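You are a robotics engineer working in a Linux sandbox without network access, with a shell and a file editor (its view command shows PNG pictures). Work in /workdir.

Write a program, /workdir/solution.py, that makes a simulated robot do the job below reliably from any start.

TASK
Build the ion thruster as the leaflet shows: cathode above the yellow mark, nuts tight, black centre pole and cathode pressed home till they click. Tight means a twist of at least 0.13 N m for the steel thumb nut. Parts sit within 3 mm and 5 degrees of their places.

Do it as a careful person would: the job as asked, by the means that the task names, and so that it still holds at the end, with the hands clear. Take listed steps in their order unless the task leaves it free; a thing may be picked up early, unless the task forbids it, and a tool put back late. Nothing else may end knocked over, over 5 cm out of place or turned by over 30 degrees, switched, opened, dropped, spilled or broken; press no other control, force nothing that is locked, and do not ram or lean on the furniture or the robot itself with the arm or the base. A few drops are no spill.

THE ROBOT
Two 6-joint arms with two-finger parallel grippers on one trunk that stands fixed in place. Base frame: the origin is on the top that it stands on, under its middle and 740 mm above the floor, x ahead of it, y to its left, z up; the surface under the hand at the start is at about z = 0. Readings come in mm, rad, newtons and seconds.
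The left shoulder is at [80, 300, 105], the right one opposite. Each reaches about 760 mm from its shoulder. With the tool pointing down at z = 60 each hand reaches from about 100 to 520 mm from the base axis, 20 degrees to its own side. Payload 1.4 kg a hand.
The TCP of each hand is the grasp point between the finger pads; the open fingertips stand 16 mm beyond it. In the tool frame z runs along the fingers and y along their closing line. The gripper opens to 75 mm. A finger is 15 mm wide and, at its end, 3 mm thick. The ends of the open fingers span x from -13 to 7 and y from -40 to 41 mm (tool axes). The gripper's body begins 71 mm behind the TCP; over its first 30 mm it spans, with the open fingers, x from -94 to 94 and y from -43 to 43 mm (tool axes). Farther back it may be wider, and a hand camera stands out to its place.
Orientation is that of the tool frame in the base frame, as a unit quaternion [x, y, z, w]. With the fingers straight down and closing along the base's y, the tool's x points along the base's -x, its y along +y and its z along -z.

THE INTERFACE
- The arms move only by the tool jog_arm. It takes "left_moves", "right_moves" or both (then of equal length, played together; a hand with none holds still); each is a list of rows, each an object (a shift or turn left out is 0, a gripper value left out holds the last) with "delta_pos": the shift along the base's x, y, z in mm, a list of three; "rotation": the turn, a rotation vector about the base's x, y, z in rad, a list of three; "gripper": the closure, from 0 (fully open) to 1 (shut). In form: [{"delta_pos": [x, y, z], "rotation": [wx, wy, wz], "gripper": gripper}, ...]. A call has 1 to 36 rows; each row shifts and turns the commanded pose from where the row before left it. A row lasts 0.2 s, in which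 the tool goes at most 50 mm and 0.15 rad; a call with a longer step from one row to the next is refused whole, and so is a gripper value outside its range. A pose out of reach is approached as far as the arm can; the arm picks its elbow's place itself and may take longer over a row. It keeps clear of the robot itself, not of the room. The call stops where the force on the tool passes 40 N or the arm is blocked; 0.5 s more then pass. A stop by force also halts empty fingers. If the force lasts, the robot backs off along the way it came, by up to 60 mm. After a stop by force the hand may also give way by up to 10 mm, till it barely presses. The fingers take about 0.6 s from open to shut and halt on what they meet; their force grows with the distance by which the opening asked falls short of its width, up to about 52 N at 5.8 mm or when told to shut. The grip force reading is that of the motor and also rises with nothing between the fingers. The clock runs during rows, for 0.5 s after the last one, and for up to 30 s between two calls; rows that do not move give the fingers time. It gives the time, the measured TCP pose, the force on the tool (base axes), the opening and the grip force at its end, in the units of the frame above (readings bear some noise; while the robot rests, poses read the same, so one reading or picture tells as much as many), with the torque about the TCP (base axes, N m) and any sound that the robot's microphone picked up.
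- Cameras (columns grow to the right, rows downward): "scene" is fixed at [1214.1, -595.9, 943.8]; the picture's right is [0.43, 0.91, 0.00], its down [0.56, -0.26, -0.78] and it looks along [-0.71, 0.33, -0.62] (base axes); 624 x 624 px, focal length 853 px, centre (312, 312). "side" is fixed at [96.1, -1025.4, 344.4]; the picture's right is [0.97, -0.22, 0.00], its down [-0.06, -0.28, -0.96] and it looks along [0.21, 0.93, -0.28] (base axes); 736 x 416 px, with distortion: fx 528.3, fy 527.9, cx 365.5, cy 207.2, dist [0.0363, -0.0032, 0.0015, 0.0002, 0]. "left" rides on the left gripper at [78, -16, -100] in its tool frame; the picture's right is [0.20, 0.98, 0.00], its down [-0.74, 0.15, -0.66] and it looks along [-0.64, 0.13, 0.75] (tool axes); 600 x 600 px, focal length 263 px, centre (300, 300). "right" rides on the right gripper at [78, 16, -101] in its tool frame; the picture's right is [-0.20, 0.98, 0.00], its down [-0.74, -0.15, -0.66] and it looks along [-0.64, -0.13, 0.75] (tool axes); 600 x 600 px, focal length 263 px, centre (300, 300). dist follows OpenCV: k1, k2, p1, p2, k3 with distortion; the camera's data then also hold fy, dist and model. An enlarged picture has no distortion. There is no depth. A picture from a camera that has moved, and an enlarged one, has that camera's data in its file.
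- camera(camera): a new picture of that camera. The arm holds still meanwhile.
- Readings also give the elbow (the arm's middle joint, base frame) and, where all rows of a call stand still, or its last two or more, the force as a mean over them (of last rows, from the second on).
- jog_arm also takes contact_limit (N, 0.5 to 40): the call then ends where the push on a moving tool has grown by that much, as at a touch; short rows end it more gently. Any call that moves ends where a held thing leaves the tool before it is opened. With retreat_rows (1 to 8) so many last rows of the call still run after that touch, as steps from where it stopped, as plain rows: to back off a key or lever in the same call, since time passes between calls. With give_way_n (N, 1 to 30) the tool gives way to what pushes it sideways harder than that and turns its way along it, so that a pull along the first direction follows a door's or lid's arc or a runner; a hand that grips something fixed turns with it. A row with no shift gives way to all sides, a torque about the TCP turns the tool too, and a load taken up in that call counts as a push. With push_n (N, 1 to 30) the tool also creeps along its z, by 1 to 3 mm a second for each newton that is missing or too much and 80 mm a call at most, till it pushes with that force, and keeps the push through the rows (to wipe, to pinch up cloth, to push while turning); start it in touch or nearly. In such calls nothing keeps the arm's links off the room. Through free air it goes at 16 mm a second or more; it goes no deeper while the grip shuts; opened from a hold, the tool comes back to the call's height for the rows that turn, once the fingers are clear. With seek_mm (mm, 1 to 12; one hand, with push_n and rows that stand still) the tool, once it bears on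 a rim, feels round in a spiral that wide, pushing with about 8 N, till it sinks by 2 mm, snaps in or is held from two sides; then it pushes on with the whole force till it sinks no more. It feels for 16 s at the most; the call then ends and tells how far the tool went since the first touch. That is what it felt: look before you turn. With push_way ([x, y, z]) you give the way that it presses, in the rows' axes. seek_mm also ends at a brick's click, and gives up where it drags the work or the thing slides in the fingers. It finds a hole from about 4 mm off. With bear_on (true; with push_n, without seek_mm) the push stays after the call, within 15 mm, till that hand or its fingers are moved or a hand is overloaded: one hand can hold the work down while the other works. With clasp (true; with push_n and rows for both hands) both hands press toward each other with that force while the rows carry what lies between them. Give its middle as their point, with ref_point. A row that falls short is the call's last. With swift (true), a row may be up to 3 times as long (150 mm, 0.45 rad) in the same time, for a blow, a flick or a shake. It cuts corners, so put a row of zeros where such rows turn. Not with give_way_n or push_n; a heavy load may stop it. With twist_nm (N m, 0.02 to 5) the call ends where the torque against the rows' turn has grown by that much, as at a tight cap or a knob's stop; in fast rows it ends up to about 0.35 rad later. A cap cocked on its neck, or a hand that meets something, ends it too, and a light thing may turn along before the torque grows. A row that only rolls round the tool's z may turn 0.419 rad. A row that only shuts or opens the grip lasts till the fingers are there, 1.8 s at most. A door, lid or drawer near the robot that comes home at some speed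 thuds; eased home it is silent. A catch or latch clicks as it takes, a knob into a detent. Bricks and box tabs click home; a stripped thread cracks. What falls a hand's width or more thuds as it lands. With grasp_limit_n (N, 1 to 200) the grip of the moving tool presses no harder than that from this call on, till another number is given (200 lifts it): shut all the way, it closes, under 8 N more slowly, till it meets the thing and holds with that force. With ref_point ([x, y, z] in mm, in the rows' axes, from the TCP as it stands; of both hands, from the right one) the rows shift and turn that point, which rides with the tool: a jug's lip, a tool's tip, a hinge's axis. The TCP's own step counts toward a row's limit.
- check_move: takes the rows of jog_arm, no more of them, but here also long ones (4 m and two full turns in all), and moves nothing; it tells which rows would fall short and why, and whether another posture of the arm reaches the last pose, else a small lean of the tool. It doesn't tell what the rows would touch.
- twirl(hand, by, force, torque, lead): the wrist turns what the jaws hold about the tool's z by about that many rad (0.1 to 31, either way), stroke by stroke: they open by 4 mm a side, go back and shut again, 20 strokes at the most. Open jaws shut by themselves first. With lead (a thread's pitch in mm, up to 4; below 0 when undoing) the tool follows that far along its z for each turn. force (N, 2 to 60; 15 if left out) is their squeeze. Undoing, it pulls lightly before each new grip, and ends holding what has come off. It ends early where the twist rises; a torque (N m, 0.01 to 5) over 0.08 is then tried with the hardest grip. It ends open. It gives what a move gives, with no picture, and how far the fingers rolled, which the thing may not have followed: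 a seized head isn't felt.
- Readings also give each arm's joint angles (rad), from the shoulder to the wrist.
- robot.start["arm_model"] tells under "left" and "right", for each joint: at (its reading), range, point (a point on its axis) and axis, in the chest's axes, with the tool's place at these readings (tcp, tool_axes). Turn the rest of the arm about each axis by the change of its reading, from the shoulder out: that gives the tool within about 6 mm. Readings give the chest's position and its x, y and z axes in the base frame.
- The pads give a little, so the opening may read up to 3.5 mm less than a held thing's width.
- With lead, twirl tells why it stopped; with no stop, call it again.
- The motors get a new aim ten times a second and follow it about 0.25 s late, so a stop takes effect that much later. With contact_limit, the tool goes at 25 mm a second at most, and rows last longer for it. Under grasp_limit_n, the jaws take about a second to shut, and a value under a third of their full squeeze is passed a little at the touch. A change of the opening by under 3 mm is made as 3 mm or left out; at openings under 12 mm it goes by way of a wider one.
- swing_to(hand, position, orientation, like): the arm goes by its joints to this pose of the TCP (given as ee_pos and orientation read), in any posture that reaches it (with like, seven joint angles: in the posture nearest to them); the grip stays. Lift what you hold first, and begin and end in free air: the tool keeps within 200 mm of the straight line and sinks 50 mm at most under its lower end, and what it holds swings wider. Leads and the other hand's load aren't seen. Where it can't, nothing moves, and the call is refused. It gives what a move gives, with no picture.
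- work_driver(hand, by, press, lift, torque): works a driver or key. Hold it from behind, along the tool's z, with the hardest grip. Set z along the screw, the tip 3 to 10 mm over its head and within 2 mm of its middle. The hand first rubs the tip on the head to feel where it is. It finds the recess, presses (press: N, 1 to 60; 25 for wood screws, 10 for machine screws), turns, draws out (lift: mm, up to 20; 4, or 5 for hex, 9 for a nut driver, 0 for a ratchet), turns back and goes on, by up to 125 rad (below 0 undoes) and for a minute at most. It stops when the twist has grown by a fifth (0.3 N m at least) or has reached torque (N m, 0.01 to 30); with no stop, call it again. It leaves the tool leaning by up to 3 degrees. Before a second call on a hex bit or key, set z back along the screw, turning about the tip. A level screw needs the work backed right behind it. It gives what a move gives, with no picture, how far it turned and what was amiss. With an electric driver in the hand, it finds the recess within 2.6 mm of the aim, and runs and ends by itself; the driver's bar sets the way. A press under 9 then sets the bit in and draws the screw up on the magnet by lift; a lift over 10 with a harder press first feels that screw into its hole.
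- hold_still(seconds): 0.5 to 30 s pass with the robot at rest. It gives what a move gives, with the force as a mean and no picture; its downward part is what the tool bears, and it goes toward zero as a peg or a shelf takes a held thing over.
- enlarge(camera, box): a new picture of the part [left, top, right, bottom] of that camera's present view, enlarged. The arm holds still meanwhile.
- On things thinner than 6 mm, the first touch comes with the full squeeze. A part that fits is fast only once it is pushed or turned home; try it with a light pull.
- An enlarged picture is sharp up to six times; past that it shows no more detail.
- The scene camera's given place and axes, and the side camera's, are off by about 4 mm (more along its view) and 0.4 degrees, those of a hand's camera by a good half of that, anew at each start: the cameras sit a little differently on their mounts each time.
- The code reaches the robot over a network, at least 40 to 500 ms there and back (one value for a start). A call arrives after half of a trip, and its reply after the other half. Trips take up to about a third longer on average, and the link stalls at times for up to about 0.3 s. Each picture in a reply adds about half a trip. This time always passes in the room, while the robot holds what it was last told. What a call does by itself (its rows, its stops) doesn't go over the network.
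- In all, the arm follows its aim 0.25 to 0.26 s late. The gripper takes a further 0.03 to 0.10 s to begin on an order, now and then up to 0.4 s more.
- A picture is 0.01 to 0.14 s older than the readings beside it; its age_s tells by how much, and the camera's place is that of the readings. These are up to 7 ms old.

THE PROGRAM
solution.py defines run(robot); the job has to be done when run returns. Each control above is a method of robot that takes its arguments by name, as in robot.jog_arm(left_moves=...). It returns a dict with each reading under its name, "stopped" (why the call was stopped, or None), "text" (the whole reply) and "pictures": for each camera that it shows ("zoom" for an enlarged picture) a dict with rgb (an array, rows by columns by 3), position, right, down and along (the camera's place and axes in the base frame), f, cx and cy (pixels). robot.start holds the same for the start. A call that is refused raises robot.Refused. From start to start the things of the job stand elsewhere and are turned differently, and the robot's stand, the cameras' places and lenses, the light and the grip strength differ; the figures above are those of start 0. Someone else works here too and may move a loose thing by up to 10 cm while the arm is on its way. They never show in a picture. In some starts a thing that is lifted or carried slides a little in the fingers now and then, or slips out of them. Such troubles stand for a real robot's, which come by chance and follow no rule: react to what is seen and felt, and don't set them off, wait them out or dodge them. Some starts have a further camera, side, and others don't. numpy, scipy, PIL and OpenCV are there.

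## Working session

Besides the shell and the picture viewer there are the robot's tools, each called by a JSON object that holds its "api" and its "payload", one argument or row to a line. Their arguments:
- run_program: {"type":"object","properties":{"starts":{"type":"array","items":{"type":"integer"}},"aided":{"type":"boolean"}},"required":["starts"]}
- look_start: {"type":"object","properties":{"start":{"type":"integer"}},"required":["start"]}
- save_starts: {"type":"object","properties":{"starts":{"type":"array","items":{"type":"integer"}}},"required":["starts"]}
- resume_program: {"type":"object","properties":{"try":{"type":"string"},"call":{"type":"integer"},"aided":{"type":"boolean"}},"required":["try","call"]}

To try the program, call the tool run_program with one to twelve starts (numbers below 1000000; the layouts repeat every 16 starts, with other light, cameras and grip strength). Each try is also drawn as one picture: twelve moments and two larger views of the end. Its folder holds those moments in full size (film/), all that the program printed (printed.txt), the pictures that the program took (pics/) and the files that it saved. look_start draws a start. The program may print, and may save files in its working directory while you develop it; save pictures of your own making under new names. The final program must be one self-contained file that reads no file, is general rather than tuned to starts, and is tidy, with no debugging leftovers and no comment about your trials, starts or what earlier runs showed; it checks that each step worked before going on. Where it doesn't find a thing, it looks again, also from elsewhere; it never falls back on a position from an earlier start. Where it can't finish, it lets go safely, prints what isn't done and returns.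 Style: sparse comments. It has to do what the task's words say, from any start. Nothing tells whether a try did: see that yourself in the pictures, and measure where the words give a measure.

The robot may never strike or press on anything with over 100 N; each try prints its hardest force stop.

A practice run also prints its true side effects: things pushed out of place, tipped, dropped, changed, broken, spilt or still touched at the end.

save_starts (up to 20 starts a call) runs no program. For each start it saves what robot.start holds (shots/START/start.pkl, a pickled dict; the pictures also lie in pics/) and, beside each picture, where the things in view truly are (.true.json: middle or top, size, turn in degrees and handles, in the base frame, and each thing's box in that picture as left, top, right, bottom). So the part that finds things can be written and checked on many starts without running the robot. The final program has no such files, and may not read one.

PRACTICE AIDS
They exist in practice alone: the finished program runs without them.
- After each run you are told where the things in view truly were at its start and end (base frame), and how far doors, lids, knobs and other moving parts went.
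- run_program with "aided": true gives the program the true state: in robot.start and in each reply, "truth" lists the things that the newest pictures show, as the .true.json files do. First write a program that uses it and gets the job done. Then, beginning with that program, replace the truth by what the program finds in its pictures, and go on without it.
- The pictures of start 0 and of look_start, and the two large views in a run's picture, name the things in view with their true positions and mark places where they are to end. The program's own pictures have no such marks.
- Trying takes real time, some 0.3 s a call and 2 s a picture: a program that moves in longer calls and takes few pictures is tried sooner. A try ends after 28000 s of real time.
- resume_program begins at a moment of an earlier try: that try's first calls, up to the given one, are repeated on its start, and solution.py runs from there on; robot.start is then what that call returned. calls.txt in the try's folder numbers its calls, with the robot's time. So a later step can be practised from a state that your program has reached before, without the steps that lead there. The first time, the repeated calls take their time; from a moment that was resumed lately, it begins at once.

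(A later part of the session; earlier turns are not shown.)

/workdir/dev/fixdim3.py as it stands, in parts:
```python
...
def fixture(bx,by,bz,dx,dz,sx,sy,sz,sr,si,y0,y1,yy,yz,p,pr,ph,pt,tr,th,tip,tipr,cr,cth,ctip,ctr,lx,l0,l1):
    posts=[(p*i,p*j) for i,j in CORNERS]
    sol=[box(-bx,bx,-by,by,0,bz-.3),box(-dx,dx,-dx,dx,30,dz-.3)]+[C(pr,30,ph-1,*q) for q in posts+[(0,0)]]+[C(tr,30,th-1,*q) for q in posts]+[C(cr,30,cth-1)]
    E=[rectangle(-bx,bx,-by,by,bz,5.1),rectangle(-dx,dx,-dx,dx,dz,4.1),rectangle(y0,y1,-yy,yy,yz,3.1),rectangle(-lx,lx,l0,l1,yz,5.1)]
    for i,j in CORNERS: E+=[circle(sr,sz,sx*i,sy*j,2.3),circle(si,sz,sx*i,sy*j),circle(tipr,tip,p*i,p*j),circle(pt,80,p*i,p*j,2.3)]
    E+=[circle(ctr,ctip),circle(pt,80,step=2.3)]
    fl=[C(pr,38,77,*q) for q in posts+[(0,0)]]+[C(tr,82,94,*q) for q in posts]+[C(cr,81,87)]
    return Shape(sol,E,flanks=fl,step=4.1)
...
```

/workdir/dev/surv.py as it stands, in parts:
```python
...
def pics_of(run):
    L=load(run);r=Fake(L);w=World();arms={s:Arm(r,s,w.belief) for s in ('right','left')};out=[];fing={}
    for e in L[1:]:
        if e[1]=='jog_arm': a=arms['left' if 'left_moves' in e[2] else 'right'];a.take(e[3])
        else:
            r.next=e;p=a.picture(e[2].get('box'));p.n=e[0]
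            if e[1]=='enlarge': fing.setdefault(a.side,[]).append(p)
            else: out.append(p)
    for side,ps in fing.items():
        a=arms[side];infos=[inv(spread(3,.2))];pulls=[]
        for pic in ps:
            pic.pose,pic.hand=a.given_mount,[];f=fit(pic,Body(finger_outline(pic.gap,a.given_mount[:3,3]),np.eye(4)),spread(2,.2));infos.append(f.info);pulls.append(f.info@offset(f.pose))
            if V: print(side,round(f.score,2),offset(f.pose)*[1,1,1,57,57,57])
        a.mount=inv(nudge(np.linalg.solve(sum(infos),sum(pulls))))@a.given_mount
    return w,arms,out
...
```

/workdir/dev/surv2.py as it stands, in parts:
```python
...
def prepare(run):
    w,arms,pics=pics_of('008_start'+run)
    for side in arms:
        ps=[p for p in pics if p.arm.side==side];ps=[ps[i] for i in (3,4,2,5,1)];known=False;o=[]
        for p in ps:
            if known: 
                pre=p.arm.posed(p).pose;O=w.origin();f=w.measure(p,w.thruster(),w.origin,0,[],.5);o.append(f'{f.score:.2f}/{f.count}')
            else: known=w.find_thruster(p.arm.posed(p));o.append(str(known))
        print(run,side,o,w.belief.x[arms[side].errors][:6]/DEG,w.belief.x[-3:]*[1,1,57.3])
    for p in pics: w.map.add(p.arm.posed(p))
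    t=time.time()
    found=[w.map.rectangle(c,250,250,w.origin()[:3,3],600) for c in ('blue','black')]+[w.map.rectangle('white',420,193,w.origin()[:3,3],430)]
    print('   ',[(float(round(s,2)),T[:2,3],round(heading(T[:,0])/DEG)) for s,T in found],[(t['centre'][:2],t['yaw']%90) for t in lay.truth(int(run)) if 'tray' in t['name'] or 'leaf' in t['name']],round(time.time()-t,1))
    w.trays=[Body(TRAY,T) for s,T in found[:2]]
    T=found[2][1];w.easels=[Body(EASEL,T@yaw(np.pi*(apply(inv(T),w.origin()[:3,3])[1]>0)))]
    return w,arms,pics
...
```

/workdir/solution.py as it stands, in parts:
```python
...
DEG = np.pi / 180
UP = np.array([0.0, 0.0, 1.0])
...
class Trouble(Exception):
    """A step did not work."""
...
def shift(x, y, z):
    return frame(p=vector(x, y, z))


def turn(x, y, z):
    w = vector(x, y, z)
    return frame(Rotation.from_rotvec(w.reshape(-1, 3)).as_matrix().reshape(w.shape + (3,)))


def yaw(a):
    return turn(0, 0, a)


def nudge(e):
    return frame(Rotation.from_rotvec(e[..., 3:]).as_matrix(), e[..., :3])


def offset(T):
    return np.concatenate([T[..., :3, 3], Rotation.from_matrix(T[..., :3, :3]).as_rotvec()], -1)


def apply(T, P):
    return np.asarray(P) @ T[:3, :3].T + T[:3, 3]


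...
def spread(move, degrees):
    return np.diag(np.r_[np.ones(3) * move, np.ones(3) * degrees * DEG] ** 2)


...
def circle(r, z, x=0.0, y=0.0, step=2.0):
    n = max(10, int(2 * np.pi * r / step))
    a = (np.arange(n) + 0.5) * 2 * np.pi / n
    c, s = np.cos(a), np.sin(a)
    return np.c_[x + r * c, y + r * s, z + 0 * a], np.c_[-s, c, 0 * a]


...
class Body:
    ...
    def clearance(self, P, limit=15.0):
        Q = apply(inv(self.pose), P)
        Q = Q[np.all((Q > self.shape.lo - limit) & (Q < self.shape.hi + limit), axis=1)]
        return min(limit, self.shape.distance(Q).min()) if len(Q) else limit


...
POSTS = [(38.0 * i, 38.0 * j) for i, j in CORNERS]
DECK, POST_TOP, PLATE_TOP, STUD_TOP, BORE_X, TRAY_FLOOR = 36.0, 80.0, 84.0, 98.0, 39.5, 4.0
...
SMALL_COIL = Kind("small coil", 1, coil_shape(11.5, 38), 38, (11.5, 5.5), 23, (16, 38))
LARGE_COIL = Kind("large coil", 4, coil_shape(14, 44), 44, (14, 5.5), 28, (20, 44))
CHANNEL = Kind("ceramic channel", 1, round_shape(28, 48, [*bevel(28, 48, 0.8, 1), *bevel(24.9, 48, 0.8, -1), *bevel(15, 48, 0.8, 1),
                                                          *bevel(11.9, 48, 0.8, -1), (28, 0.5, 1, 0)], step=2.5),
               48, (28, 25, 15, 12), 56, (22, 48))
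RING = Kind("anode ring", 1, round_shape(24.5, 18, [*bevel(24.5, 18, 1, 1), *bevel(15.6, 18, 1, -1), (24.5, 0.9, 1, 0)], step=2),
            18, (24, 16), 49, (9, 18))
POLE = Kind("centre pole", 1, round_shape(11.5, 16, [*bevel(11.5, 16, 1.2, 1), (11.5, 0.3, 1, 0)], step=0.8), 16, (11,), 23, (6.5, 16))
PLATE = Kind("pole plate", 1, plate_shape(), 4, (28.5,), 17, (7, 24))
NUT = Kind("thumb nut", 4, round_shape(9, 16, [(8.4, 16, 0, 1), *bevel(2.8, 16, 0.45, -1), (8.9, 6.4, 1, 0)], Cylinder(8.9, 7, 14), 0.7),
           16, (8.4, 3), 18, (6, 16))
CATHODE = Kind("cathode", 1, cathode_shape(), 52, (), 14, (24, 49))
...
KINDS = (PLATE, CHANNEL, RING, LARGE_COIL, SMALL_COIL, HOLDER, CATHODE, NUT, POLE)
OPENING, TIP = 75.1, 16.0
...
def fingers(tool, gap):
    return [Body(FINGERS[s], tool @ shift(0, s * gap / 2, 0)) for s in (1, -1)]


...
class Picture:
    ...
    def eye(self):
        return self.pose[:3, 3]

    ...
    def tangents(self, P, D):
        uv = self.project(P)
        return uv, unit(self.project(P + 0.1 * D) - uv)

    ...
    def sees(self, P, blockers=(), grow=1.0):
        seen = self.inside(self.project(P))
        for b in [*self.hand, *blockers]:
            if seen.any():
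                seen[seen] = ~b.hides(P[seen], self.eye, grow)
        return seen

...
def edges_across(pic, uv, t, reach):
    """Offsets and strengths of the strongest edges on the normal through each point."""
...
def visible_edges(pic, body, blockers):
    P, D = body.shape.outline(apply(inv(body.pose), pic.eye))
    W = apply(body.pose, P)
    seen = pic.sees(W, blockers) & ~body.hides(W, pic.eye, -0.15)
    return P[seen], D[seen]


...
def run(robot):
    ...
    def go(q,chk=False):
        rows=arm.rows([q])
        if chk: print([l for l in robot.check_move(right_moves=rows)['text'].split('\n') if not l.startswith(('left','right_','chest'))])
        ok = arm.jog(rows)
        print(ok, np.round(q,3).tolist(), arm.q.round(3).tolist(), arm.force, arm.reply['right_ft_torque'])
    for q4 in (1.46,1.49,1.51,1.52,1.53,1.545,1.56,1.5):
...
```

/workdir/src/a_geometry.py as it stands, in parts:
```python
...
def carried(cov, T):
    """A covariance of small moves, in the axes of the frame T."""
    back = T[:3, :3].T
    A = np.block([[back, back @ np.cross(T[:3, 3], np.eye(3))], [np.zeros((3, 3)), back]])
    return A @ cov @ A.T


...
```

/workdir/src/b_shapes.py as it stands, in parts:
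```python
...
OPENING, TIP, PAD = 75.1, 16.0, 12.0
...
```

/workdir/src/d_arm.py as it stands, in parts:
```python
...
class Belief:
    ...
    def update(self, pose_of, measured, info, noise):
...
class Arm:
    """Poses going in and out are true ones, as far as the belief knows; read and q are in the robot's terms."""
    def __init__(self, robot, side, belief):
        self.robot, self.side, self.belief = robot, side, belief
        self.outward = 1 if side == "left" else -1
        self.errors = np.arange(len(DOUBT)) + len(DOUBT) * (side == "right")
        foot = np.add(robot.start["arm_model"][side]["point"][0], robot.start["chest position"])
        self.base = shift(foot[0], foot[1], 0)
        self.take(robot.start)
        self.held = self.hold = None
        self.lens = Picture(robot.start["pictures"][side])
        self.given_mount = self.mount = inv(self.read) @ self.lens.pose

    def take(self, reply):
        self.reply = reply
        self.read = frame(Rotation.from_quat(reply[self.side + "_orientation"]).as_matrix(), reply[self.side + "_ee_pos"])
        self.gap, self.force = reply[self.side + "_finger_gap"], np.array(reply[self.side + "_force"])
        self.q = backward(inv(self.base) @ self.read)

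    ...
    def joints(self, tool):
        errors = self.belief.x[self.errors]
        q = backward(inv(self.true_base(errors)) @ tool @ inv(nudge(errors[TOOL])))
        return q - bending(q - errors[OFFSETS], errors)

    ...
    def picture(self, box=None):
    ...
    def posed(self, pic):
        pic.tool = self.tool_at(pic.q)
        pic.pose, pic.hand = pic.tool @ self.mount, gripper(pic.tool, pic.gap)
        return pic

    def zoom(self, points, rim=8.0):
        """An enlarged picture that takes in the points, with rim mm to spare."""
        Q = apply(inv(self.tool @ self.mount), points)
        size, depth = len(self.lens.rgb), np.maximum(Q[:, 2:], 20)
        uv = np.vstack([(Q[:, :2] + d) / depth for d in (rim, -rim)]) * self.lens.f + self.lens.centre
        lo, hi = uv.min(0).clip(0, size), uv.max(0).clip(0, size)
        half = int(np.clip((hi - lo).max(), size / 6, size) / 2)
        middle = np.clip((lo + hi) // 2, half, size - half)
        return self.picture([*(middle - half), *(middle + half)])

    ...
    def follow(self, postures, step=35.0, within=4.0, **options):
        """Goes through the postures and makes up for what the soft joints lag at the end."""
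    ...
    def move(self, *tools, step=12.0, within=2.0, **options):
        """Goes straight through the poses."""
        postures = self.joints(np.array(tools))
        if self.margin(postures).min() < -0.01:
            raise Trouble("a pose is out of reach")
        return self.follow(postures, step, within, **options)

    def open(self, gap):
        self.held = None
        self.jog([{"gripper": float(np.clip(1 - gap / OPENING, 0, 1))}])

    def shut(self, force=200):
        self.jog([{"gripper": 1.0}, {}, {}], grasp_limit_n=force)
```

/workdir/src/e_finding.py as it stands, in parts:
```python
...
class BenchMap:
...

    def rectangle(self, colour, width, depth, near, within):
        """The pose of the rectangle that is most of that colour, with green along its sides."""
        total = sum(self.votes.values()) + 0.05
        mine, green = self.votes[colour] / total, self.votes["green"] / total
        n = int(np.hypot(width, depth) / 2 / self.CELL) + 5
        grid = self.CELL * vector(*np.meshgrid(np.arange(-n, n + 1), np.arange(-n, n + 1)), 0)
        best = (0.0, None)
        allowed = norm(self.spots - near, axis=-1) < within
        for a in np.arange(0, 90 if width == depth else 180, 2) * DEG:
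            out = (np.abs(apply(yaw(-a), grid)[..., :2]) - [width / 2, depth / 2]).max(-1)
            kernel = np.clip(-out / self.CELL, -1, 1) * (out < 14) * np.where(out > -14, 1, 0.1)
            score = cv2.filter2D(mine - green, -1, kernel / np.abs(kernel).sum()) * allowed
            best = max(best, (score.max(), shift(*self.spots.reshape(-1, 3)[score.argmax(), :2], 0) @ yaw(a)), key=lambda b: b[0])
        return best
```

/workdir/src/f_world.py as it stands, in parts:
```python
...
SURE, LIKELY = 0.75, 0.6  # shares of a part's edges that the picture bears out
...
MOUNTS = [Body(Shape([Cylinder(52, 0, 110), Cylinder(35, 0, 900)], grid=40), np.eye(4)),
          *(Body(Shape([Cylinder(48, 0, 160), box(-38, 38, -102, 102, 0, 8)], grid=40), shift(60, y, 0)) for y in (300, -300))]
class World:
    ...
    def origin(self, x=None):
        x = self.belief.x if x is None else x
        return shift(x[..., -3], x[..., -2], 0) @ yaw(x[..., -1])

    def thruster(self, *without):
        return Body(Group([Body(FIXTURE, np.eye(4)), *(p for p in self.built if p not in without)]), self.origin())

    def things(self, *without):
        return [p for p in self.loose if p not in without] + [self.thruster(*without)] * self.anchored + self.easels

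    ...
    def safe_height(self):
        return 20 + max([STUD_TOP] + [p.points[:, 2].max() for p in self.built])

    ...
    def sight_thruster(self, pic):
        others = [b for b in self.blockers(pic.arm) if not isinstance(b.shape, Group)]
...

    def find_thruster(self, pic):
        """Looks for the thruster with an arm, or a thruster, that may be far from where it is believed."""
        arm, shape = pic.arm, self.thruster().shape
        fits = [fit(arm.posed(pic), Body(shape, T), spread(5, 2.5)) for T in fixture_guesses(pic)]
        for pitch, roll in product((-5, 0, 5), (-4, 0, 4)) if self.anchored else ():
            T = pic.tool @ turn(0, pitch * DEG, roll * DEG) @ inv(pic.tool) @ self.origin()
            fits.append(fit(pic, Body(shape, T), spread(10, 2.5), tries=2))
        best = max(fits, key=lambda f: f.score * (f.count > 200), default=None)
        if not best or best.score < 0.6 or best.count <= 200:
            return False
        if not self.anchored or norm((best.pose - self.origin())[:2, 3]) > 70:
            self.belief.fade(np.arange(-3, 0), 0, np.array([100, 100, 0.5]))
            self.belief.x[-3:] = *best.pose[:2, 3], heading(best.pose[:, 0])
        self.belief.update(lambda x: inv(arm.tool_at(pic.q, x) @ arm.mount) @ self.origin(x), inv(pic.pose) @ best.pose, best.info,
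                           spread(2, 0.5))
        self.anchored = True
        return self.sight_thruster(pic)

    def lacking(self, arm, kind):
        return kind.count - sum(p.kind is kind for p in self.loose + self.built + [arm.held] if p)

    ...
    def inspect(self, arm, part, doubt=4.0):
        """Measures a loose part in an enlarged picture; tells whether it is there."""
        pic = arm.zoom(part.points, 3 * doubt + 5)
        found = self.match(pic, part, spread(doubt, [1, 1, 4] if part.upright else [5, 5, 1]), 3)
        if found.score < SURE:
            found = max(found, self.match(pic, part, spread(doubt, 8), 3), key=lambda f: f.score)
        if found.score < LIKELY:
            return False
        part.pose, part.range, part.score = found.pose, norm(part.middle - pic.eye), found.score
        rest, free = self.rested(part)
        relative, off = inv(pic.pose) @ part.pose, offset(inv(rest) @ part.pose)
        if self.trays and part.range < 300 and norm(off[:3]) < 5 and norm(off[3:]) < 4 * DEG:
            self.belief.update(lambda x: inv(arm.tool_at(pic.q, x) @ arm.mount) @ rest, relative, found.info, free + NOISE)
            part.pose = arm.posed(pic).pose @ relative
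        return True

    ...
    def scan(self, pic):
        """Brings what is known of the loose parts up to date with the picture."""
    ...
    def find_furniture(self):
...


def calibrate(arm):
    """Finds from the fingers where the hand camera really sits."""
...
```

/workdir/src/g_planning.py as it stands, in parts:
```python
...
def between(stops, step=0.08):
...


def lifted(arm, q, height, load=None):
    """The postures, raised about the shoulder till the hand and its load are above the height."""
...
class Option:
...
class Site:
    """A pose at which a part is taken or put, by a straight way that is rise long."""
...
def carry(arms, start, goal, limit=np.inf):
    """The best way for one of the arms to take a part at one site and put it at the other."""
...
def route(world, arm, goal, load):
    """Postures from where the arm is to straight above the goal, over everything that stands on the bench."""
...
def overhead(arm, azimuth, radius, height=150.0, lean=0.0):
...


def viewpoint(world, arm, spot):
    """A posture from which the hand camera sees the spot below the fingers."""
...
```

```bash
cd /workdir; cat > src/h_building.py <<'E'
# ---------------------------------------------------------------- handling

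PARKED = (-55, 220)  # degrees toward the other arm, and radius
ROUND = ((30, 280), (25, 150), (60, 220), (0, 300), (-20, 200), PARKED)
OVER = STUD_TOP + 9


class Seat:
    """Where a part belongs on the fixture. Its foot can first touch at the height mouth and is let go at release."""

    def __init__(self, kind, x, y, z, mouth, release=None):
        self.kind, self.pose, self.z, self.mouth, self.release = kind, shift(x, y, z), z, mouth, release or z

    def site(self, world):
        over = max(OVER, self.mouth + 9)
        return Site(world, self.kind, world.origin() @ self.pose @ shift(0, 0, self.release - self.z), over - self.release, (4.0,))


class Handler:
    """Finds, takes and sets down loose parts."""

    def __init__(self, robot):
        self.world = World()
        self.arms = [Arm(robot, side, self.world.belief) for side in ("right", "left")]

    def travel(self, arm, q):
        for other in self.arms:
            if other is not arm and abs(other.q[0] + other.outward * PARKED[0] * DEG) > 0.3:
                self.park(other)
        self.cross(arm, q)

    def cross(self, arm, q):
        load = arm.held and Body(arm.held.shape, arm.hold)
        if not arm.follow(route(self.world, arm, q, load)):
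            raise Trouble("the arm was stopped on its way")

    def lookout(self, arm, azimuth, radius):
        return overhead(arm, -arm.outward * azimuth * DEG, radius, 165)

    def park(self, arm):
        self.cross(arm, self.lookout(arm, *PARKED))

    def sight(self, arm):
        """Measures how the arm is off against the thruster, if that is in view."""
        P = self.world.thruster().points
        view = arm.view(P)
        return view.mean() > 0.5 and self.world.sight_thruster(arm.zoom(P[view], 10))

    def take_bearings(self, arm):
        world = self.world
        for place in ROUND:
            self.travel(arm, self.lookout(arm, *place))
            if world.anchored and arm.view(world.origin()[None, :3, 3]).all():
                middle = world.thruster().middle
                if world.find_thruster(arm.zoom(middle[None], 100 + 0.15 * norm(middle - arm.tool[:3, 3]))):
                    return
            elif not world.anchored and world.find_thruster(arm.picture()):
                return
        raise Trouble("the fixture was not found")

    def survey(self):
        for arm in self.arms:
            self.park(arm)
            calibrate(arm)
        for arm in self.arms:
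            self.take_bearings(arm)
            for place in ROUND:
                self.travel(arm, self.lookout(arm, *place))
                self.sight(arm)
                self.world.scan(arm.picture())
        self.world.find_furniture()

    def locate(self, kind, near=None):
        """The loose parts of that kind; if none is known, the bench is searched outward from near."""
        world = self.world
        near = world.origin()[:3, 3] if near is None else near
        spots = [np.array([x, y, 0.0]) for x in range(140, 640, 160) for y in range(-720, 640, 160)]
        for spot in [near] + sorted(spots, key=lambda s: norm(s - near)) + [None]:
            parts = [p for p in world.loose if p.kind is kind]
            if parts or spot is None:
                break
            arm = min(self.arms, key=lambda a: norm(a.base[:3, 3] - spot))
            q = viewpoint(world, arm, spot) if norm(arm.base[:3, 3] - spot) < 640 else None
            if q is not None:
                self.travel(arm, q)
                arm.open(OPENING)
                world.scan(arm.picture())
        if not parts:
            raise Trouble(f"no {kind.name} was found")
        return parts

    def site(self, part):
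        return Site(self.world, part.kind, part.pose, without=[part])

    def rests(self, part):
        """Poses on the bare bench in which a part may be set down to be gripped anew."""
        world = self.world
        spots = [s for s in world.map.bare(75 if part.kind is PLATE else 50) if 140 < s[0] < 380 and abs(s[1]) < 450]
        spots = [s for s in spots if all(b.clearance(s[None], 80) > (75 if part.kind is PLATE else 55) for b in world.things(part) + MOUNTS)]
        taker = min(self.arms, key=lambda a: norm(a.base[:3, 3] - part.middle))
        giver = min(self.arms, key=lambda a: norm(a.base[:3, 3] - world.origin()[:3, 3]))
        spots.sort(key=lambda s: sum((norm(a.base[:3, 3] - s) - 300) ** 2 for a in (taker, giver)))
        chosen = []
        for s in spots:
            chosen += [s] * all(norm(s - c) > 50 for c in chosen)
        lying = shift(0, 0, 7.4) @ turn(0, 92 * DEG, 0) @ shift(0, 0, -CATHODE.grip)
        turns = yaw(np.arange(0, 360, 45 if part.kind in (PLATE, CATHODE) else 360) * DEG)
        return [shift(s[0], s[1], 0) @ T @ (lying if part.kind is CATHODE else np.eye(4)) for s in chosen[:4] for T in turns]

    def plan(self, part, goal):
        """The best way to take the part to the goal, or to a rest from where it gets there more safely."""
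        start = self.site(part)
        best, target = carry(self.arms, start, goal), goal
        limit = best.cost if best else np.inf
        for pose in self.rests(part) if limit > 1.2 else ():
            rest = Site(self.world, part.kind, pose, without=[part])
            second = carry(self.arms, rest, goal, limit - 0.7)
            first = second and carry(self.arms, start, rest, limit - 0.7 - second.cost)
            if first:
                best, target, limit = first, rest, first.cost + second.cost + 0.7
        return best and Option(limit, arm=best.arm, above=best.take.above, part=part, goal=target)

    def grasp(self, arm, part, grip, stance):
        world = self.world
        part.pose = stance.pose
        if np.abs(lifted(arm, stance.above, world.safe_height()) - arm.q).max() > 0.08:
            self.travel(arm, stance.above)
        arm.open(stance.gap)
        if not arm.follow(between([arm.q, stance.above])[1:]) or not world.inspect(arm, part, 2.5):
            raise Trouble(f"the {part.kind.name} is not where it was")
        arm.move(shift(0, 0, RISE - 5) @ part.pose @ grip, shift(0, 0, 3) @ part.pose @ grip, contact_limit=12)
        for _ in range(3):
            if not world.inspect(arm, part, 1.5):
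                raise Trouble(f"the {part.kind.name} is not between the fingers")
            arm.move(part.pose @ grip, within=0.7, contact_limit=12)
            if norm((arm.tool - part.pose @ grip)[:3, 3]) < 1.2:
                break
        arm.shut()
        if not -4.5 < arm.gap - part.kind.width < 1.5:
            raise Trouble(f"the {part.kind.name} was not gripped")
        world.loose.remove(part)
        hold = inv(arm.tool) @ part.pose
        arm.held, arm.hold = part, shift(0, -(hold @ grip)[1, 3], 0) @ hold
        arm.move(shift(0, 0, RISE) @ arm.tool)

    def stance(self, arm, site):
        grip = inv(arm.hold)
        bounds = site.bounds(arm, grip[None])[0] + 0.2 * np.abs(arm.joints(site.poses @ grip)[:, 5] - arm.q[5]).clip(0, 1)
        stance = site.stance(arm, grip, bounds)
        if not stance:
            raise Trouble(f"the {site.kind.name} can't be put there as it is held")
        return stance

    def bring(self, arm, site_of):
        """Carries the held part to above a site and measures how it sits in the fingers."""
        stance = self.stance(arm, site_of())
        for _ in range(2):
            self.travel(arm, stance.above)
            self.sight(arm)
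            self.world.check_hold(arm, arm.zoom(apply(arm.tool @ arm.hold, arm.held.shape.points), 14), 3.0)
            stance, first = self.stance(arm, site_of()), stance
            if np.abs(stance.above - first.above).max() < 0.15:
                break
        return stance

    def let_go(self, arm, gap, rise=RISE):
        arm.open(gap)
        arm.move(shift(0, 0, rise) @ arm.tool)

    def set_down(self, arm, site):
        part, stance = arm.held, self.bring(arm, lambda: site)
        arm.follow(between([arm.q, stance.above])[1:])
        arm.move(shift(0, 0, 8) @ stance.tool, contact_limit=12)
        arm.move(shift(0, 0, -3) @ stance.tool, step=2, within=5, contact_limit=6)
        part.pose = stance.pose
        self.world.loose.append(part)
        self.let_go(arm, stance.gap)

    def fetch(self, seat):
        """Returns the arm that now holds a part for the seat."""
        world = self.world
        for _ in range(8):
            goal = seat.site(world)
            parts = sorted(self.locate(seat.kind), key=lambda p: norm(p.middle - world.origin()[:3, 3]))
            plan = next(filter(None, (self.plan(part, goal) for part in parts)), None)
            if not plan:
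                raise Trouble(f"the {seat.kind.name} can't be reached")
            arm, part = plan.arm, plan.part
            self.travel(arm, plan.above)
            world.scan(arm.picture())
            if part not in world.loose:
                continue
            way = carry([arm], self.site(part), plan.goal)
            if way:
                self.grasp(arm, part, way.grip, way.take)
                if plan.goal is goal:
                    return arm
                self.set_down(arm, plan.goal)
        raise Trouble(f"the {seat.kind.name} could not be taken")


# ---------------------------------------------------------------- assembly

SEATS = [Seat(SMALL_COIL, 0, 0, DECK, POST_TOP), Seat(CHANNEL, 0, 0, DECK, 74), Seat(RING, 0, 0, 40, 84, 76.5), Seat(POLE, 0, 0, POST_TOP, 88),
         *(Seat(LARGE_COIL, *p, DECK, POST_TOP) for p in POSTS), Seat(PLATE, 0, 0, POST_TOP, STUD_TOP),
         *(Seat(NUT, *p, PLATE_TOP, STUD_TOP) for p in POSTS), Seat(CATHODE, BORE_X, 0, 88, 104)]


class Builder(Handler):
    def insert(self, arm, seat):
        world, part = self.world, arm.held
        stance = self.bring(arm, lambda: seat.site(world))
        local = shift(0, 0, -seat.release) @ inv(world.origin()) @ stance.pose

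        def tool(z):
            return world.origin() @ shift(0, 0, z) @ local @ inv(arm.hold)

        def place():
            return inv(world.origin() @ local) @ arm.tool @ arm.hold

        arm.follow(between([arm.q, stance.above])[1:])
        arm.move(tool(seat.mouth + 4), within=0.5, contact_limit=12)
        for _ in range(4):
            P = apply(arm.tool @ arm.hold, part.shape.points)
            pic = arm.zoom(np.vstack([P, P - 10 * UP]), 25)
            world.sight_thruster(pic)
            world.check_hold(arm, pic, 1.0)
            miss = offset(place())
            if norm(miss[:2]) < 0.35 and norm(miss[3:]) < 0.8 * DEG:
                break
            arm.move(tool(seat.mouth + 3), within=0.3)
        arm.move(tool(seat.mouth - 4), step=2, contact_limit=8)
        if place()[2, 3] < seat.mouth - 2:
            arm.move(tool(seat.release - 1), step=5, within=3, contact_limit=8)
        return stance, place()[2, 3]
E
python - <<'E'
def sub(path, old, new):
    s=open(path).read(); assert s.count(old)==1,(path,old,s.count(old)); open(path,'w').write(s.replace(old,new))
sub('/workdir/src/d_arm.py','''    def zoom(self''','''    def view(self, P):
        """Which of the points the hand camera has in view, past the hand."""
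        self.lens.q, self.lens.gap = self.q, self.gap
        return self.posed(self.lens).sees(P)

    def zoom(self''')
sub('/workdir/src/e_finding.py','''    def rectangle(self''','''    def bare(self, radius):
        """Spots with nothing but green bench top within the radius."""
        green = self.votes["green"] > 0.5 * sum(self.votes.values()) + 0.02
        room = cv2.distanceTransform(cv2.medianBlur(green.astype(np.uint8), 5), cv2.DIST_L2, 5) * self.CELL
        return self.spots[::4, ::4][room[::4, ::4] > radius]

    def rectangle(self''')
sub('/workdir/src/f_world.py','''    def lacking(self''','''    def check_hold(self, arm, pic, doubt):
        """Measures how the held part sits in the fingers, between which it may slide and swing."""
        cov = carried(spread([doubt, 0.4, doubt], [0.6, doubt, 0.3 * doubt]), shift(0, 0, -PAD) @ arm.hold)
        found = fit(pic, Body(arm.held.shape, arm.posed(pic).tool @ arm.hold), cov, self.things())
        if found.score >= 0.5:
            arm.hold = inv(pic.tool) @ found.pose
        return found.score >= 0.5

    def lacking(self''')
sub('/workdir/src/f_world.py','''            part.pose = arm.posed(pic).pose @ relative
        return True''','''            off = offset(inv(rest) @ arm.posed(pic).pose @ relative)
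            part.pose = rest @ nudge(np.linalg.solve(found.info + inv(free), found.info @ off))
        return True''')
E
cat > dev/hooks.py <<'E'


# ================================================================ DEV HOOKS
import pickle as _pk, time as _time, os as _os, sys as _sys, traceback as _tb, base64 as _b64, zlib as _zl, io as _io
np.set_printoptions(precision=2, suppress=True, linewidth=220)
_D = open('debug.txt', 'w'); _R = None; _T0 = _time.time()
def note(*a): print(f'[{_R.n if _R else 0} {_time.time() - _T0:.0f}s]', *a, file=_D, flush=True)
def _o(T): return offset(T) * [1, 1, 1, 57.3, 57.3, 57.3]


class Recorder:
    def __init__(self, robot, n=0):
        global _R
        _R = self
        self._r, self.start, self.Refused, self.n, self.shots = robot, robot.start, robot.Refused, n, 0
        self._f = open('log.pkl', 'wb')
        self._put('start', {}, robot.start)

    def _put(self, name, args, reply):
        slim = dict(reply)
        slim['pictures'] = {k: {a: b for a, b in v.items() if a != 'rgb'} for k, v in reply.get('pictures', {}).items()}
        _pk.dump((self.n, name, args, slim), self._f); self._f.flush()

    def __getattr__(self, name):
        def call(**args):
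            self.n += 1
            try: reply = getattr(self._r, name)(**args)
            except self.Refused as e:
                note('REFUSED', name, e); raise
            self._put(name, args, reply)
            if name not in ('camera', 'enlarge'):
                side = args.get('hand') or ('left' if 'left_moves' in args else 'right')
                extra = {k: v for k, v in reply.items() if not k.startswith(('left_', 'right_', 'chest')) and k not in ('text', 'time_s', 'pictures', 'truth') and v}
                opts = {k: (len(v) if k.endswith('moves') else v) for k, v in args.items()}
                note('   ', name, opts, np.array(reply[side + '_ee_pos']), 'F', np.array(reply[side + '_force']), 'M', np.array(reply[side + '_ft_torque']), 'gap', reply[side + '_finger_gap'], extra or '')
            return reply
        return call


_SHAPES = {id(k.shape): k.name for k in KINDS}
_fit0, _pic0 = fit, Arm.picture
_os.makedirs('ov', exist_ok=True)
def _picture(self, box=None):
    pic = _pic0(self, box); pic.n = _R.n; return pic
Arm.picture = _picture
def fit(pic, body, cov, blockers=(), tries=3):
    f = _fit0(pic, body, cov, blockers, tries)
    up = [_sys._getframe(i).f_code.co_name for i in (1, 2)]
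    if 'scan' not in up and up[0] != 'find_thruster' and '<listcomp>' not in up:
        name = _SHAPES.get(id(body.shape), 'thruster' if isinstance(body.shape, Group) else 'fingers')
        if 'recheck' not in up or f.score < SURE: note('  fit', up[1], up[0], name, f'{f.score:.2f}/{f.count}', _o(inv(body.pose) @ f.pose), 'at', f.pose[:3, 3].round(1), f'f={pic.f:.0f}')
        if 'recheck' not in up:
            if not hasattr(pic, 'ov'): pic.ov = pic.rgb.copy()
            P, D = visible_edges(pic, Body(body.shape, f.pose), blockers)
            if len(P) > 2:
                uv, t = pic.tangents(apply(f.pose, P), D @ f.pose[:3, :3].T); at, _ = edges_across(pic, uv, t, 3)
                for q, o in zip(uv, np.abs(at).min(1)): cv2.circle(pic.ov, tuple(np.round(q).astype(int)), 1, (0, 255, 0) if o < 1.1 else (255, 0, 0), -1)
            cv2.putText(pic.ov, str(pic.n), (5, 25), 0, 0.8, (255, 255, 0), 2)
            cv2.imwrite(f'ov_{pic.n:04d}.jpg', pic.ov[..., ::-1])
    return f


def _show(v):
    if isinstance(v, Arm): return v.side
    if isinstance(v, Part): return f'{v.kind.name}@{v.middle.round()}'
    if isinstance(v, Seat): return f'seat {v.kind.name}{v.pose[:3, 3]}'
    if isinstance(v, Kind): return v.name
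    if isinstance(v, Site): return f'site{v.poses[0, :3, 3].round()}'
    if isinstance(v, Option): return 'opt(' + ' '.join(f'{k}={_show(x)}' for k, x in v.__dict__.items() if k not in ('pose', 'tool')) + ')'
    if isinstance(v, np.ndarray) and v.shape == (4, 4): return str(_o(v).round(1))
    if isinstance(v, (list, tuple)): return '[' + ', '.join(_show(x) for x in v[:16]) + ']'
    if isinstance(v, (float, np.floating)): return f'{v:.2f}'
    if callable(v) or isinstance(v, Picture): return '.'
    return str(v)
def _trace(cls, *names):
    for name in names:
        def wrap(f, name=name):
            def g(self, *a, **k):
                note(name, *map(_show, a))
                try: r = f(self, *a, **k)
                except Trouble as e:
                    note(name, 'TROUBLE', e); raise
                if r is not None: note(name, '->', _show(r))
                return r
            return g
        if hasattr(cls, name): setattr(cls, name, wrap(getattr(cls, name)))
_scan0 = World.scan
def _scan(self, pic):
    old, t = list(self.loose), _time.time(); _scan0(self, pic)
    note(f'scan {_time.time() - t:.1f}s', '+', [f'{_show(p)} {p.score:.2f}' for p in self.loose if p not in old], '-', [_show(p) for p in old if p not in self.loose])
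World.scan = _scan
_trace(Builder, *[n for c in (Handler, Builder) for n in c.__dict__ if not n.startswith('_') and n not in ('travel', 'cross', 'lookout', 'site', 'rests', 'sight', 'stance', 'park')])
_trace(World, 'find_thruster')

_GLOBALS = {n: v for n, v in globals().items() if isinstance(v, (Kind, Shape))}
_GLOBALS.update({'shape ' + k.name: k.shape for k in KINDS}); _GLOBALS.update({f'seat{i}': s for i, s in enumerate(SEATS)})
class _P(_pk.Pickler):
    def persistent_id(self, o):
        if isinstance(o, Recorder): return 'robot'
        if isinstance(o, Picture): return 'lens'
        if isinstance(o, (Kind, Shape, Seat)): return next((n for n, v in _GLOBALS.items() if v is o), None)
    def reducer_override(self, o):
        return (eval, (o.__name__,)) if False else NotImplemented
def save(b, tag):
    _sys.modules.setdefault(__name__, type(_sys)(__name__)).__dict__.update({k: v for k, v in globals().items() if isinstance(v, type)})
    f = _io.BytesIO(); _P(f).dump((_R.n, b)); open(f'state_{_R.n}_{tag}.bin', 'wb').write(_zl.compress(f.getvalue())); note('SAVED', _R.n, tag)
def restore(robot, blob):
    r = Recorder(robot)
    class U(_pk.Unpickler):
        def persistent_load(self, n):
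            if n == 'robot': return r
            if n == 'lens': return Picture(dict(rgb=np.zeros((600, 600, 3), np.uint8), f=263.1, cx=300, cy=300, right=[1, 0, 0], down=[0, 1, 0], along=[0, 0, 1], position=[0, 0, 0]))
            return _GLOBALS[n]
        def find_class(self, module, name):
            return globals()[name] if not module.startswith(('numpy', 'scipy', 'builtins', 'copyreg')) else super().find_class(module, name)
    r.n, b = U(_io.BytesIO(_zl.decompress(_b64.b64decode(blob)))).load()
    return b
STATE = None
E
cat > build.sh <<'E'
#!/bin/bash
# ./build.sh        final program;  ./build.sh dev [extra.py] [state.bin]   with the hooks (and an experiment)
cd /workdir
cat src/*.py > solution.py
if [ "$1" = dev ]; then cat dev/hooks.py >> solution.py; [ -n "$3" ] && echo "STATE = '$(base64 -w0 $3)'" >> solution.py; [ -n "$2" ] && cat "$2" >> solution.py; fi
python -c "import ast;ast.parse(open('/workdir/solution.py').read())" && wc -lc solution.py
E
cat > dev/exp3.py <<'E'
def run(robot):
    try:
        if STATE: b = restore(robot, STATE)
        else:
            b = Builder(Recorder(robot)); b.survey(); save(b, 'survey')
        w = b.world
        for seat in SEATS[len(w.built):2]:
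            arm = b.fetch(seat); part = arm.held
            stance, z = b.insert(arm, seat)
            b.let_go(arm, stance.gap, 50)
            part.pose = seat.pose; w.built.append(part)
            b.sight(arm); save(b, 'built')
    except Exception:
        note(_tb.format_exc()); print(_tb.format_exc()[-600:])
E
./build.sh dev dev/exp3.py
```

```text
 1618 75652 solution.py
```

{"api": "run_program", "payload": {
  "starts": [0]
}}

```text
start 0: the program ran to its end; ended at 76 s after 51 calls; force stops 0; side effects: none; picture: runs/010_start0/film.png
truly, at the start (base frame, mm): small coil middle [337.0, 168.0, 23.0], turned -63.0 degrees; ceramic channel middle [196.0, -317.0, 28.0], turned -86.0 degrees; anode ring middle [332.0, -302.0, 13.0], turned -86.0 degrees; large coil middle [303.0, 235.0, 26.0], turned -63.0 degrees; large coil middle [371.0, 101.0, 26.0], turned -63.0 degrees; large coil middle [386.0, 237.0, 26.0], turned -63.0 degrees; large coil middle [422.0, 166.0, 26.0], turned -63.0 degrees; pole plate middle [322.0, -426.0, 16.0], turned -86.0 degrees; steel thumb nut middle [232.0, 203.0, 12.0], turned -63.0 degrees; steel thumb nut middle [256.0, 156.0, 12.0], turned -63.0 degrees; steel thumb nut middle [279.0, 110.0, 12.0], turned -63.0 degrees; steel thumb nut middle [302.0, 63.0, 12.0], turned -63.0 degrees; centre pole middle [198.0, -399.0, 12.0], turned -86.0 degrees; hollow cathode middle [299.0, -542.0, 8.0], turned -25.0 degrees; black kit tray middle [337.0, 168.0, 6.0], turned -63.0 degrees; blue kit tray middle [269.0, -384.0, 6.0], turned -86.0 degrees
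truly, at the end (base frame, mm): small coil middle [337.0, 168.0, 23.0], turned -63.0 degrees; ceramic channel middle [196.0, -317.0, 28.0], turned -86.0 degrees; anode ring middle [332.0, -302.0, 13.0], turned -86.0 degrees; large coil middle [303.0, 235.0, 26.0], turned -63.0 degrees; large coil middle [371.0, 101.0, 26.0], turned -63.0 degrees; large coil middle [386.0, 237.0, 26.0], turned -63.0 degrees; large coil middle [422.0, 166.0, 26.0], turned -63.0 degrees; pole plate middle [322.0, -426.0, 16.0], turned -86.0 degrees; steel thumb nut middle [232.0, 203.0, 12.0], turned -63.0 degrees; steel thumb nut middle [256.0, 156.0, 12.0], turned -63.0 degrees; steel thumb nut middle [279.0, 110.0, 12.0], turned -63.0 degrees; steel thumb nut middle [302.0, 63.0, 12.0], turned -63.0 degrees; centre pole middle [198.0, -399.0, 12.0], turned -86.0 degrees; hollow cathode middle [299.0, -542.0, 8.0], turned -25.0 degrees; cathode holder middle [202.0, -467.0, 16.0], turned -86.0 degrees; blue kit tray middle [269.0, -384.0, 6.0], turned -86.0 degrees
ile "solution.py", line 558, in forward
    R = Rotation.from_euler("YXZ", vector(q[..., 1:4].sum(-1) - np.pi, -q[..., 4], -q[..., 5])).as_matrix()
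        ~~~~~~~~~~~~~~~~~~~^^^^^^^^^^^^^^^^^^^^^^^^^^^^^^^^^^^^^^^^^^^^^^^^^^^^^^^^^^^^^^^^^^^^
  File "scipy/spatial/transform/_rotation.pyx", line 1428, in scipy.spatial.transform._rotation.Rotation.from_euler
  File "scipy/spatial/transform/_rotation.pyx", line 541, in scipy.spatial.transform._rotation._format_angles
ValueError: Expected `angles` to be at most 2-dimensional with width equal to number of axes specified, got (31, 36, 3) for shape
```

```bash
cd /workdir; ls runs/010_start0 | head -80 | tr '\n' ' '; cut -c1-260 runs/010_start0/debug.txt
```

```text
calls.txt debug.txt film film.png log.pkl ov ov_0003.jpg ov_0005.jpg ov_0008.jpg ov_0010.jpg ov_0012.jpg ov_0014.jpg ov_0016.jpg ov_0017.jpg ov_0018.jpg ov_0020.jpg ov_0022.jpg ov_0024.jpg ov_0026.jpg ov_0028.jpg ov_0030.jpg ov_0033.jpg ov_0037.jpg ov_0039.jpg ov_0044.jpg pics printed.txt solution.py state_51_survey.bin [0 0s] survey
[1 2s]     jog_arm {'right_moves': 14} [ 185.5 -481.   165.3] F [-0.8  0.3 -0.4] M [-0.05  0.02 -0.03] gap 75.1 {"right joints allow a turn about the tool's z of": [2.094, -2.094]}
[2 2s]     jog_arm {'right_moves': 1} [ 185.8 -481.   165.2] F [-0.2  0.2  0. ] M [-0.02  0.    0.02] gap 44.9 {"right joints allow a turn about the tool's z of": [2.094, -2.094]}
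[3 3s]   fit survey calibrate fingers 0.98/220 [-1.52 -0.77  2.92  0.02  0.03  0.06] at [-1.5 -0.8  2.9] f=692
[4 4s]     jog_arm {'right_moves': 1} [ 185.7 -480.2  164.8] F [-0.1 -0.1 -0.3] M [ 0.02  0.   -0.01] gap 75.1 {"right joints allow a turn about the tool's z of": [2.094, -2.094]}
[5 4s]   fit survey calibrate fingers 0.99/220 [-1.74 -0.84  3.15 -0.02  0.08  0.01] at [-1.7 -0.8  3.1] f=509
[6 6s]     jog_arm {'left_moves': 14} [185.9 480.5 164.4] F [1.  1.5 1.5] M [-0.02 -0.01 -0.02] gap 75.1 {"left joints allow a turn about the tool's z of": [2.094, -2.094]}
[7 7s]     jog_arm {'left_moves': 1} [186.4 480.4 165. ] F [-0.5 -0.5  0.2] M [-0.01  0.02  0.  ] gap 44.9 {"left joints allow a turn about the tool's z of": [2.094, -2.094]}
[8 7s]   fit survey calibrate fingers 0.98/219 [ 5.38 -0.14 -2.93  0.21  0.13 -0.  ] at [ 5.4 -0.1 -2.9] f=705
[9 8s]     jog_arm {'left_moves': 1} [186.4 480.5 165. ] F [ 0.6  0.1 -0.2] M [ 0.   -0.01  0.03] gap 75.1 {"left joints allow a turn about the tool's z of": [2.094, -2.094]}
[10 9s]   fit survey calibrate fingers 0.99/217 [ 5.16 -0.08 -2.65  0.2   0.19  0.04] at [ 5.2 -0.1 -2.6] f=523
[10 9s] take_bearings right
[11 11s]     jog_arm {'right_moves': 20} [ 302.9 -160.   164.9] F [-0.8 -0.2 -1.3] M [ 0.03  0.02 -0.04] gap 75.1 {"right joints allow a turn about the tool's z of": [2.094, -2.094]}
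[12 12s] find_thruster .
[12 13s]   fit sight_thruster measure thruster 0.82/669 [ 0.01 -0.01  0.11 -0.    0.01 -0.  ] at [ 348.6 -108.4    0.1] f=263
[12 13s] find_thruster -> True
[13 13s]     jog_arm {'right_moves': 2} [ 299.5 -154.1  166.9] F [1.2 0.2 0.7] M [0.   0.01 0.  ] gap 75.1 {"right joints allow a turn about the tool's z of": [2.094, -2.094]}
[14 14s]   fit sight_thruster measure thruster 0.87/643 [-1.84 -0.03  0.93 -0.52 -0.38 -0.  ] at [ 348.6 -106.6    0.9] f=752
[16 22s]   fit inspect match cathode 0.35/190 [-7.48  1.19  3.57 -4.67 -3.84 -0.02] at [581.9 -75.1  16.4] f=1579
[16 22s]   fit inspect match cathode 0.30/178 [ -4.84   3.02   5.51  -9.82 -23.19   0.03] at [581.9 -73.1  13.2] f=1579
[17 23s]   fit inspect match cathode 0.34/160 [-9.06 -5.04  2.14 11.22 -3.97 -0.35] at [581.8 -70.   19.9] f=1579
[17 23s]   fit inspect match cathode 0.38/162 [-11.58  -2.53  -0.46  13.94  -1.14  -0.  ] at [578.4 -71.1  22.5] f=1579
[18 24s]   fit inspect match thumb nut 0.81/176 [ 0.22  0.29 -0.09 -1.04  0.18  0.  ] at [284.4 102.9   0.7] f=1579
[18 24s] scan 9.2s + ['anode ring@[ 325. -311.    9.] 0.84', 'large coil@[376.  91.  22.] 0.99', 'small coil@[344. 159.  19.] 0.86', 'thumb nut@[304.  50.  13.] 0.79', 'thumb nut@[284. 103.   8.] 0.81'] - []
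[19 25s]     jog_arm {'right_moves': 7} [ 195.8 -221.8  173.3] F [1.2 0.8 0.4] M [0.   0.   0.05] gap 75.1 {"right joints allow a turn about the tool's z of": [1.047, -1.222]}
[20 26s]   fit sight_thruster measure thruster 0.82/449 [ 5.25  1.99 -6.54 -0.31 -0.14 -0.27] at [ 347.9 -120.2   -6.5] f=940
[22 33s]   fit inspect match cathode 0.28/120 [-3.75  0.52 -1.12 -7.36 -4.48 -0.02] at [ 169.3 -471.2   18.6] f=1233
[22 33s]   fit inspect match cathode 0.30/129 [ 2.65 -0.87  0.85 -1.93  0.85 -0.01] at [ 170.8 -472.5   12.1] f=1233
[22 33s] scan 6.4s + ['pole plate@[ 324. -428.   13.] 0.96', 'ceramic channel@[ 197. -320.   25.] 0.76', 'centre pole@[ 201. -405.    5.] 0.81'] - []
[23 35s]     jog_arm {'right_moves': 9} [162.7 -98.4 167.4] F [-0.1  0.9  0.9] M [0. 0. 0.] gap 75.1 {"right joints allow a turn about the tool's z of": [2.094, -2.269]}
[24 36s]   fit sight_thruster measure thruster 0.81/470 [-1.25  3.35  2.25  0.02  0.5   0.01] at [ 349.  -106.4    2.3] f=806
[26 42s]   fit inspect match thumb nut 0.83/137 [ 2.17  2.36 -2.03 -0.05  0.35 -0.  ] at [297.5  65.3  -0.5] f=1579
[26 42s] scan 5.9s + ['thumb nut@[268. 103.  14.] 0.81', 'thumb nut@[297.  65.   7.] 0.83'] - []
[27 44s]     jog_arm {'right_moves': 15} [ 361.4 -302.8  166.8] F [-1.5  0.7 -1.5] M [-0.03  0.01  0.  ] gap 75.1 {"right joints allow a turn about the tool's z of": [2.094, -2.094]}
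[28 45s]   fit sight_thruster measure thruster 0.91/388 [-1.17 -0.37 -0.81 -0.23 -0.38  0.09] at [ 342.  -103.7   -0.8] f=692
[30 52s]   fit inspect match cathode 0.61/200 [-1.71 -0.71 -0.59 -1.14  2.87 -0.  ] at [ 313.  -519.5    4. ] f=1579
[30 52s]   fit inspect match cathode 0.60/200 [-1.97 -0.78 -0.76 -1.1   2.98 -0.  ] at [ 313.  -519.3    4.2] f=1579
[30 52s] scan 6.0s + ['cathode@[ 302. -543.    4.] 0.61'] - []
[31 53s]     jog_arm {'right_moves': 7} [ 250.2 -372.2  167.5] F [ 0.8 -0.3  1.1] M [ 0.03  0.02 -0.01] gap 75.1 {"right joints allow a turn about the tool's z of": [2.094, -2.269]}
[32 54s]   fit recheck match ceramic channel 0.61/396 [-2.46  2.87  1.46 -0.08 -0.06 -0.  ] at [ 194.8 -317.6    3. ] f=263
[33 55s]   fit inspect match ceramic channel 0.88/396 [-2.48  2.74  0.62 -0.06 -0.08  0.  ] at [ 194.7 -317.7    2.1] f=1012
[33 55s] scan 1.7s + ['cathode holder@[ 204. -470.    9.] 0.80'] - []
[34 57s]     jog_arm {'right_moves': 9} [ 181.1 -490.6  168.9] F [-0.8  1.2  0. ] M [0.   0.01 0.04] gap 75.1 {"right joints allow a turn about the tool's z of": [2.094, -2.094]}
[35 59s] scan 0.7s + [] - []
[35 59s] take_bearings left
[36 62s]     jog_arm {'left_moves': 20} [303.6 157.5 164.4] F [0.2 0.2 0.6] M [-0.03  0.03 -0.02] gap 75.1 {"left joints allow a turn about the tool's z of": [2.094, -2.094]}
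[37 63s] find_thruster .
[37 64s]   fit sight_thruster measure thruster 0.94/328 [-0.01  0.27  0.19 -0.06 -0.01 -0.09] at [ 347.  -103.1    0.2] f=612
[37 64s] find_thruster -> True
[38 65s]     jog_arm {'left_moves': 2} [305.8 161.9 167. ] F [-0.6 -0.1  0.7] M [ 0.01 -0.05  0.06] gap 75.1 {"left joints allow a turn about the tool's z of": [2.094, -2.094]}
[39 66s]   fit sight_thruster measure thruster 0.86/329 [-0.12 -0.3   0.24 -0.21 -0.08  0.03] at [ 346.8 -103.     0.2] f=867
[40 67s] scan 0.7s + ['large coil@[383. 239.  23.] 0.91', 'large coil@[300. 235.  24.] 0.84', 'large coil@[420. 168.  23.] 0.83'] - []
[41 69s]     jog_arm {'left_moves': 8} [197.9 237.8 168.5] F [ 0.4 -0.1  0.3] M [ 0.01  0.04 -0.02] gap 75.1 {"left joints allow a turn about the tool's z of": [0.0, 0.0]}
[42 70s] scan 0.1s + [] - []
[43 71s]     jog_arm {'left_moves': 9} [171.2 112.5 169. ] F [-0.5  0.4 -0.7] M [-0.01  0.03 -0.01] gap 75.1 {"left joints allow a turn about the tool's z of": [2.094, -2.094]}
[44 72s]   fit sight_thruster measure thruster 0.84/292 [ 0.81 -0.49  2.83 -0.23 -0.53 -0.09] at [ 346.6 -104.     2.8] f=1144
[45 73s] scan 0.2s + [] - []
[46 75s]     jog_arm {'left_moves': 14} [363.  299.2 165.7] F [-2.  -0.3 -0.7] M [ 0.    0.01 -0.01] gap 75.1 {"left joints allow a turn about the tool's z of": [2.094, -2.094]}
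[47 76s] scan 0.3s + [] - []
[48 77s]     jog_arm {'left_moves': 7} [251.4 366.4 169.3] F [1.3 0.5 1.6] M [0.01 0.03 0.02] gap 75.1 {"left joints allow a turn about the tool's z of": [1.745, -1.745]}
[49 78s] scan 0.2s + [] - []
[50 79s]     jog_arm {'left_moves': 9} [192.  480.4 170.9] F [-1.6 -1.4 -0.8] M [-0.01  0.01  0.02] gap 75.1 {"left joints allow a turn about the tool's z of": [2.094, -2.094]}
[51 80s] scan 0.1s + [] - []
[51 81s] SAVED 51 survey
[51 81s] fetch seat small coil[ 0.  0. 36.]
[51 81s] locate small coil
[51 81s] locate -> [small coil@[333. 170.  16.]]
[51 81s] plan small coil@[333. 170.  16.] site[ 347. -103.   36.]
[51 81s] Traceback (most recent call last):
  File "solution.py", line 1612, in run
    arm = b.fetch(seat); part = arm.held
  File "solution.py", line 1566, in g
    try: r = f(self, *a, **k)
             ~^^^^^^^^^^^^^^^
  File "solution.py", line 1436, in fetch
    plan = next(filter(None, (self.plan(part, goal) for part in parts)), None)
  File "solution.py", line 1436, in <genexpr>
    plan = next(filter(None, (self.plan(part, goal) for part in parts)), None)
                              ~~~~~~~~~^^^^^^^^^^^^
  File "solution.py", line 1566, in g
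    try: r = f(self, *a, **k)
             ~^^^^^^^^^^^^^^^
  File "solution.py", line 1364, in plan
    best, target = carry(self.arms, start, goal), goal
                   ~~~~~^^^^^^^^^^^^^^^^^^^^^^^^
  File "solution.py", line 1215, in carry
    tables = [(arm, start.bounds(arm, grips), goal.bounds(arm, grips)) for arm in arms]
                    ~~~~~~~~~~~~^^^^^^^^^^^^
  File "solution.py", line 1176, in bounds
    low, high = arm.joints(tools), arm.joints(shift(0, 0, self.rise) @ tools)
                ~~~~~~~~~~^^^^^^^
  File "solution.py", line 656, in joints
    return q - bending(q - errors[OFFSETS], errors)
               ~~~~~~~^^^^^^^^^^^^^^^^^^^^^^^^^^^^^
  File "solution.py", line 584, in bending
    weight = (forward(q) @ [-35, 0, -120, 1])[..., :3]
              ~~~~~~~^^^
  File "solution.py", line 558, in forward
    R = Rotation.from_euler("YXZ", vector(q[..., 1:4].sum(-1) - np.pi, -q[..., 4], -q[..., 5])).as_matrix()
        ~~~~~~~~~~~~~~~~~~~^^^^^^^^^^^^^^^^^^^^^^^^^^^^^^^^^^^^^^^^^^^^^^^^^^^^^^^^^^^^^^^^^^^^
  File "scipy/spatial/transform/_rotation.pyx", line 1428, in scipy.spatial.transform._rotation.Rotation.from_euler
  File "scipy/spatial/transform/_rotation.pyx", line 541, in scipy.spatial.transform._rotation._format_angles
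ValueError: Expected `angles` to be at most 2-dimensional with width equal to number of axes specified, got (31, 36, 3) for shape
```

```bash
cd /workdir; cat > dev/ov.py <<'E'
import sys,glob,cv2,numpy as np
run=glob.glob(f'/workdir/runs/{sys.argv[1]}*')[0];ims=[]
for n in sys.argv[2:]:
    if n.startswith('f'): im=cv2.imread(sorted(glob.glob(f'{run}/film/*'))[int(n[1:])])
    else: im=cv2.imread(f'{run}/ov_{int(n):04d}.jpg')
    if im is not None: ims.append(cv2.resize(im,(600,600)) if im.shape[:2]!=(600,600) else im)
k=min(3,len(ims));out=np.zeros((600*((len(ims)+k-1)//k),600*k,3),np.uint8)
for i,im in enumerate(ims): out[i//k*600:i//k*600+600,i%k*600:i%k*600+600]=im
cv2.imwrite('/workdir/pics/a.png',out)
E
python dev/ov.py 010_start0 30 18 33 14 20 16
```

```text
(no output)
```

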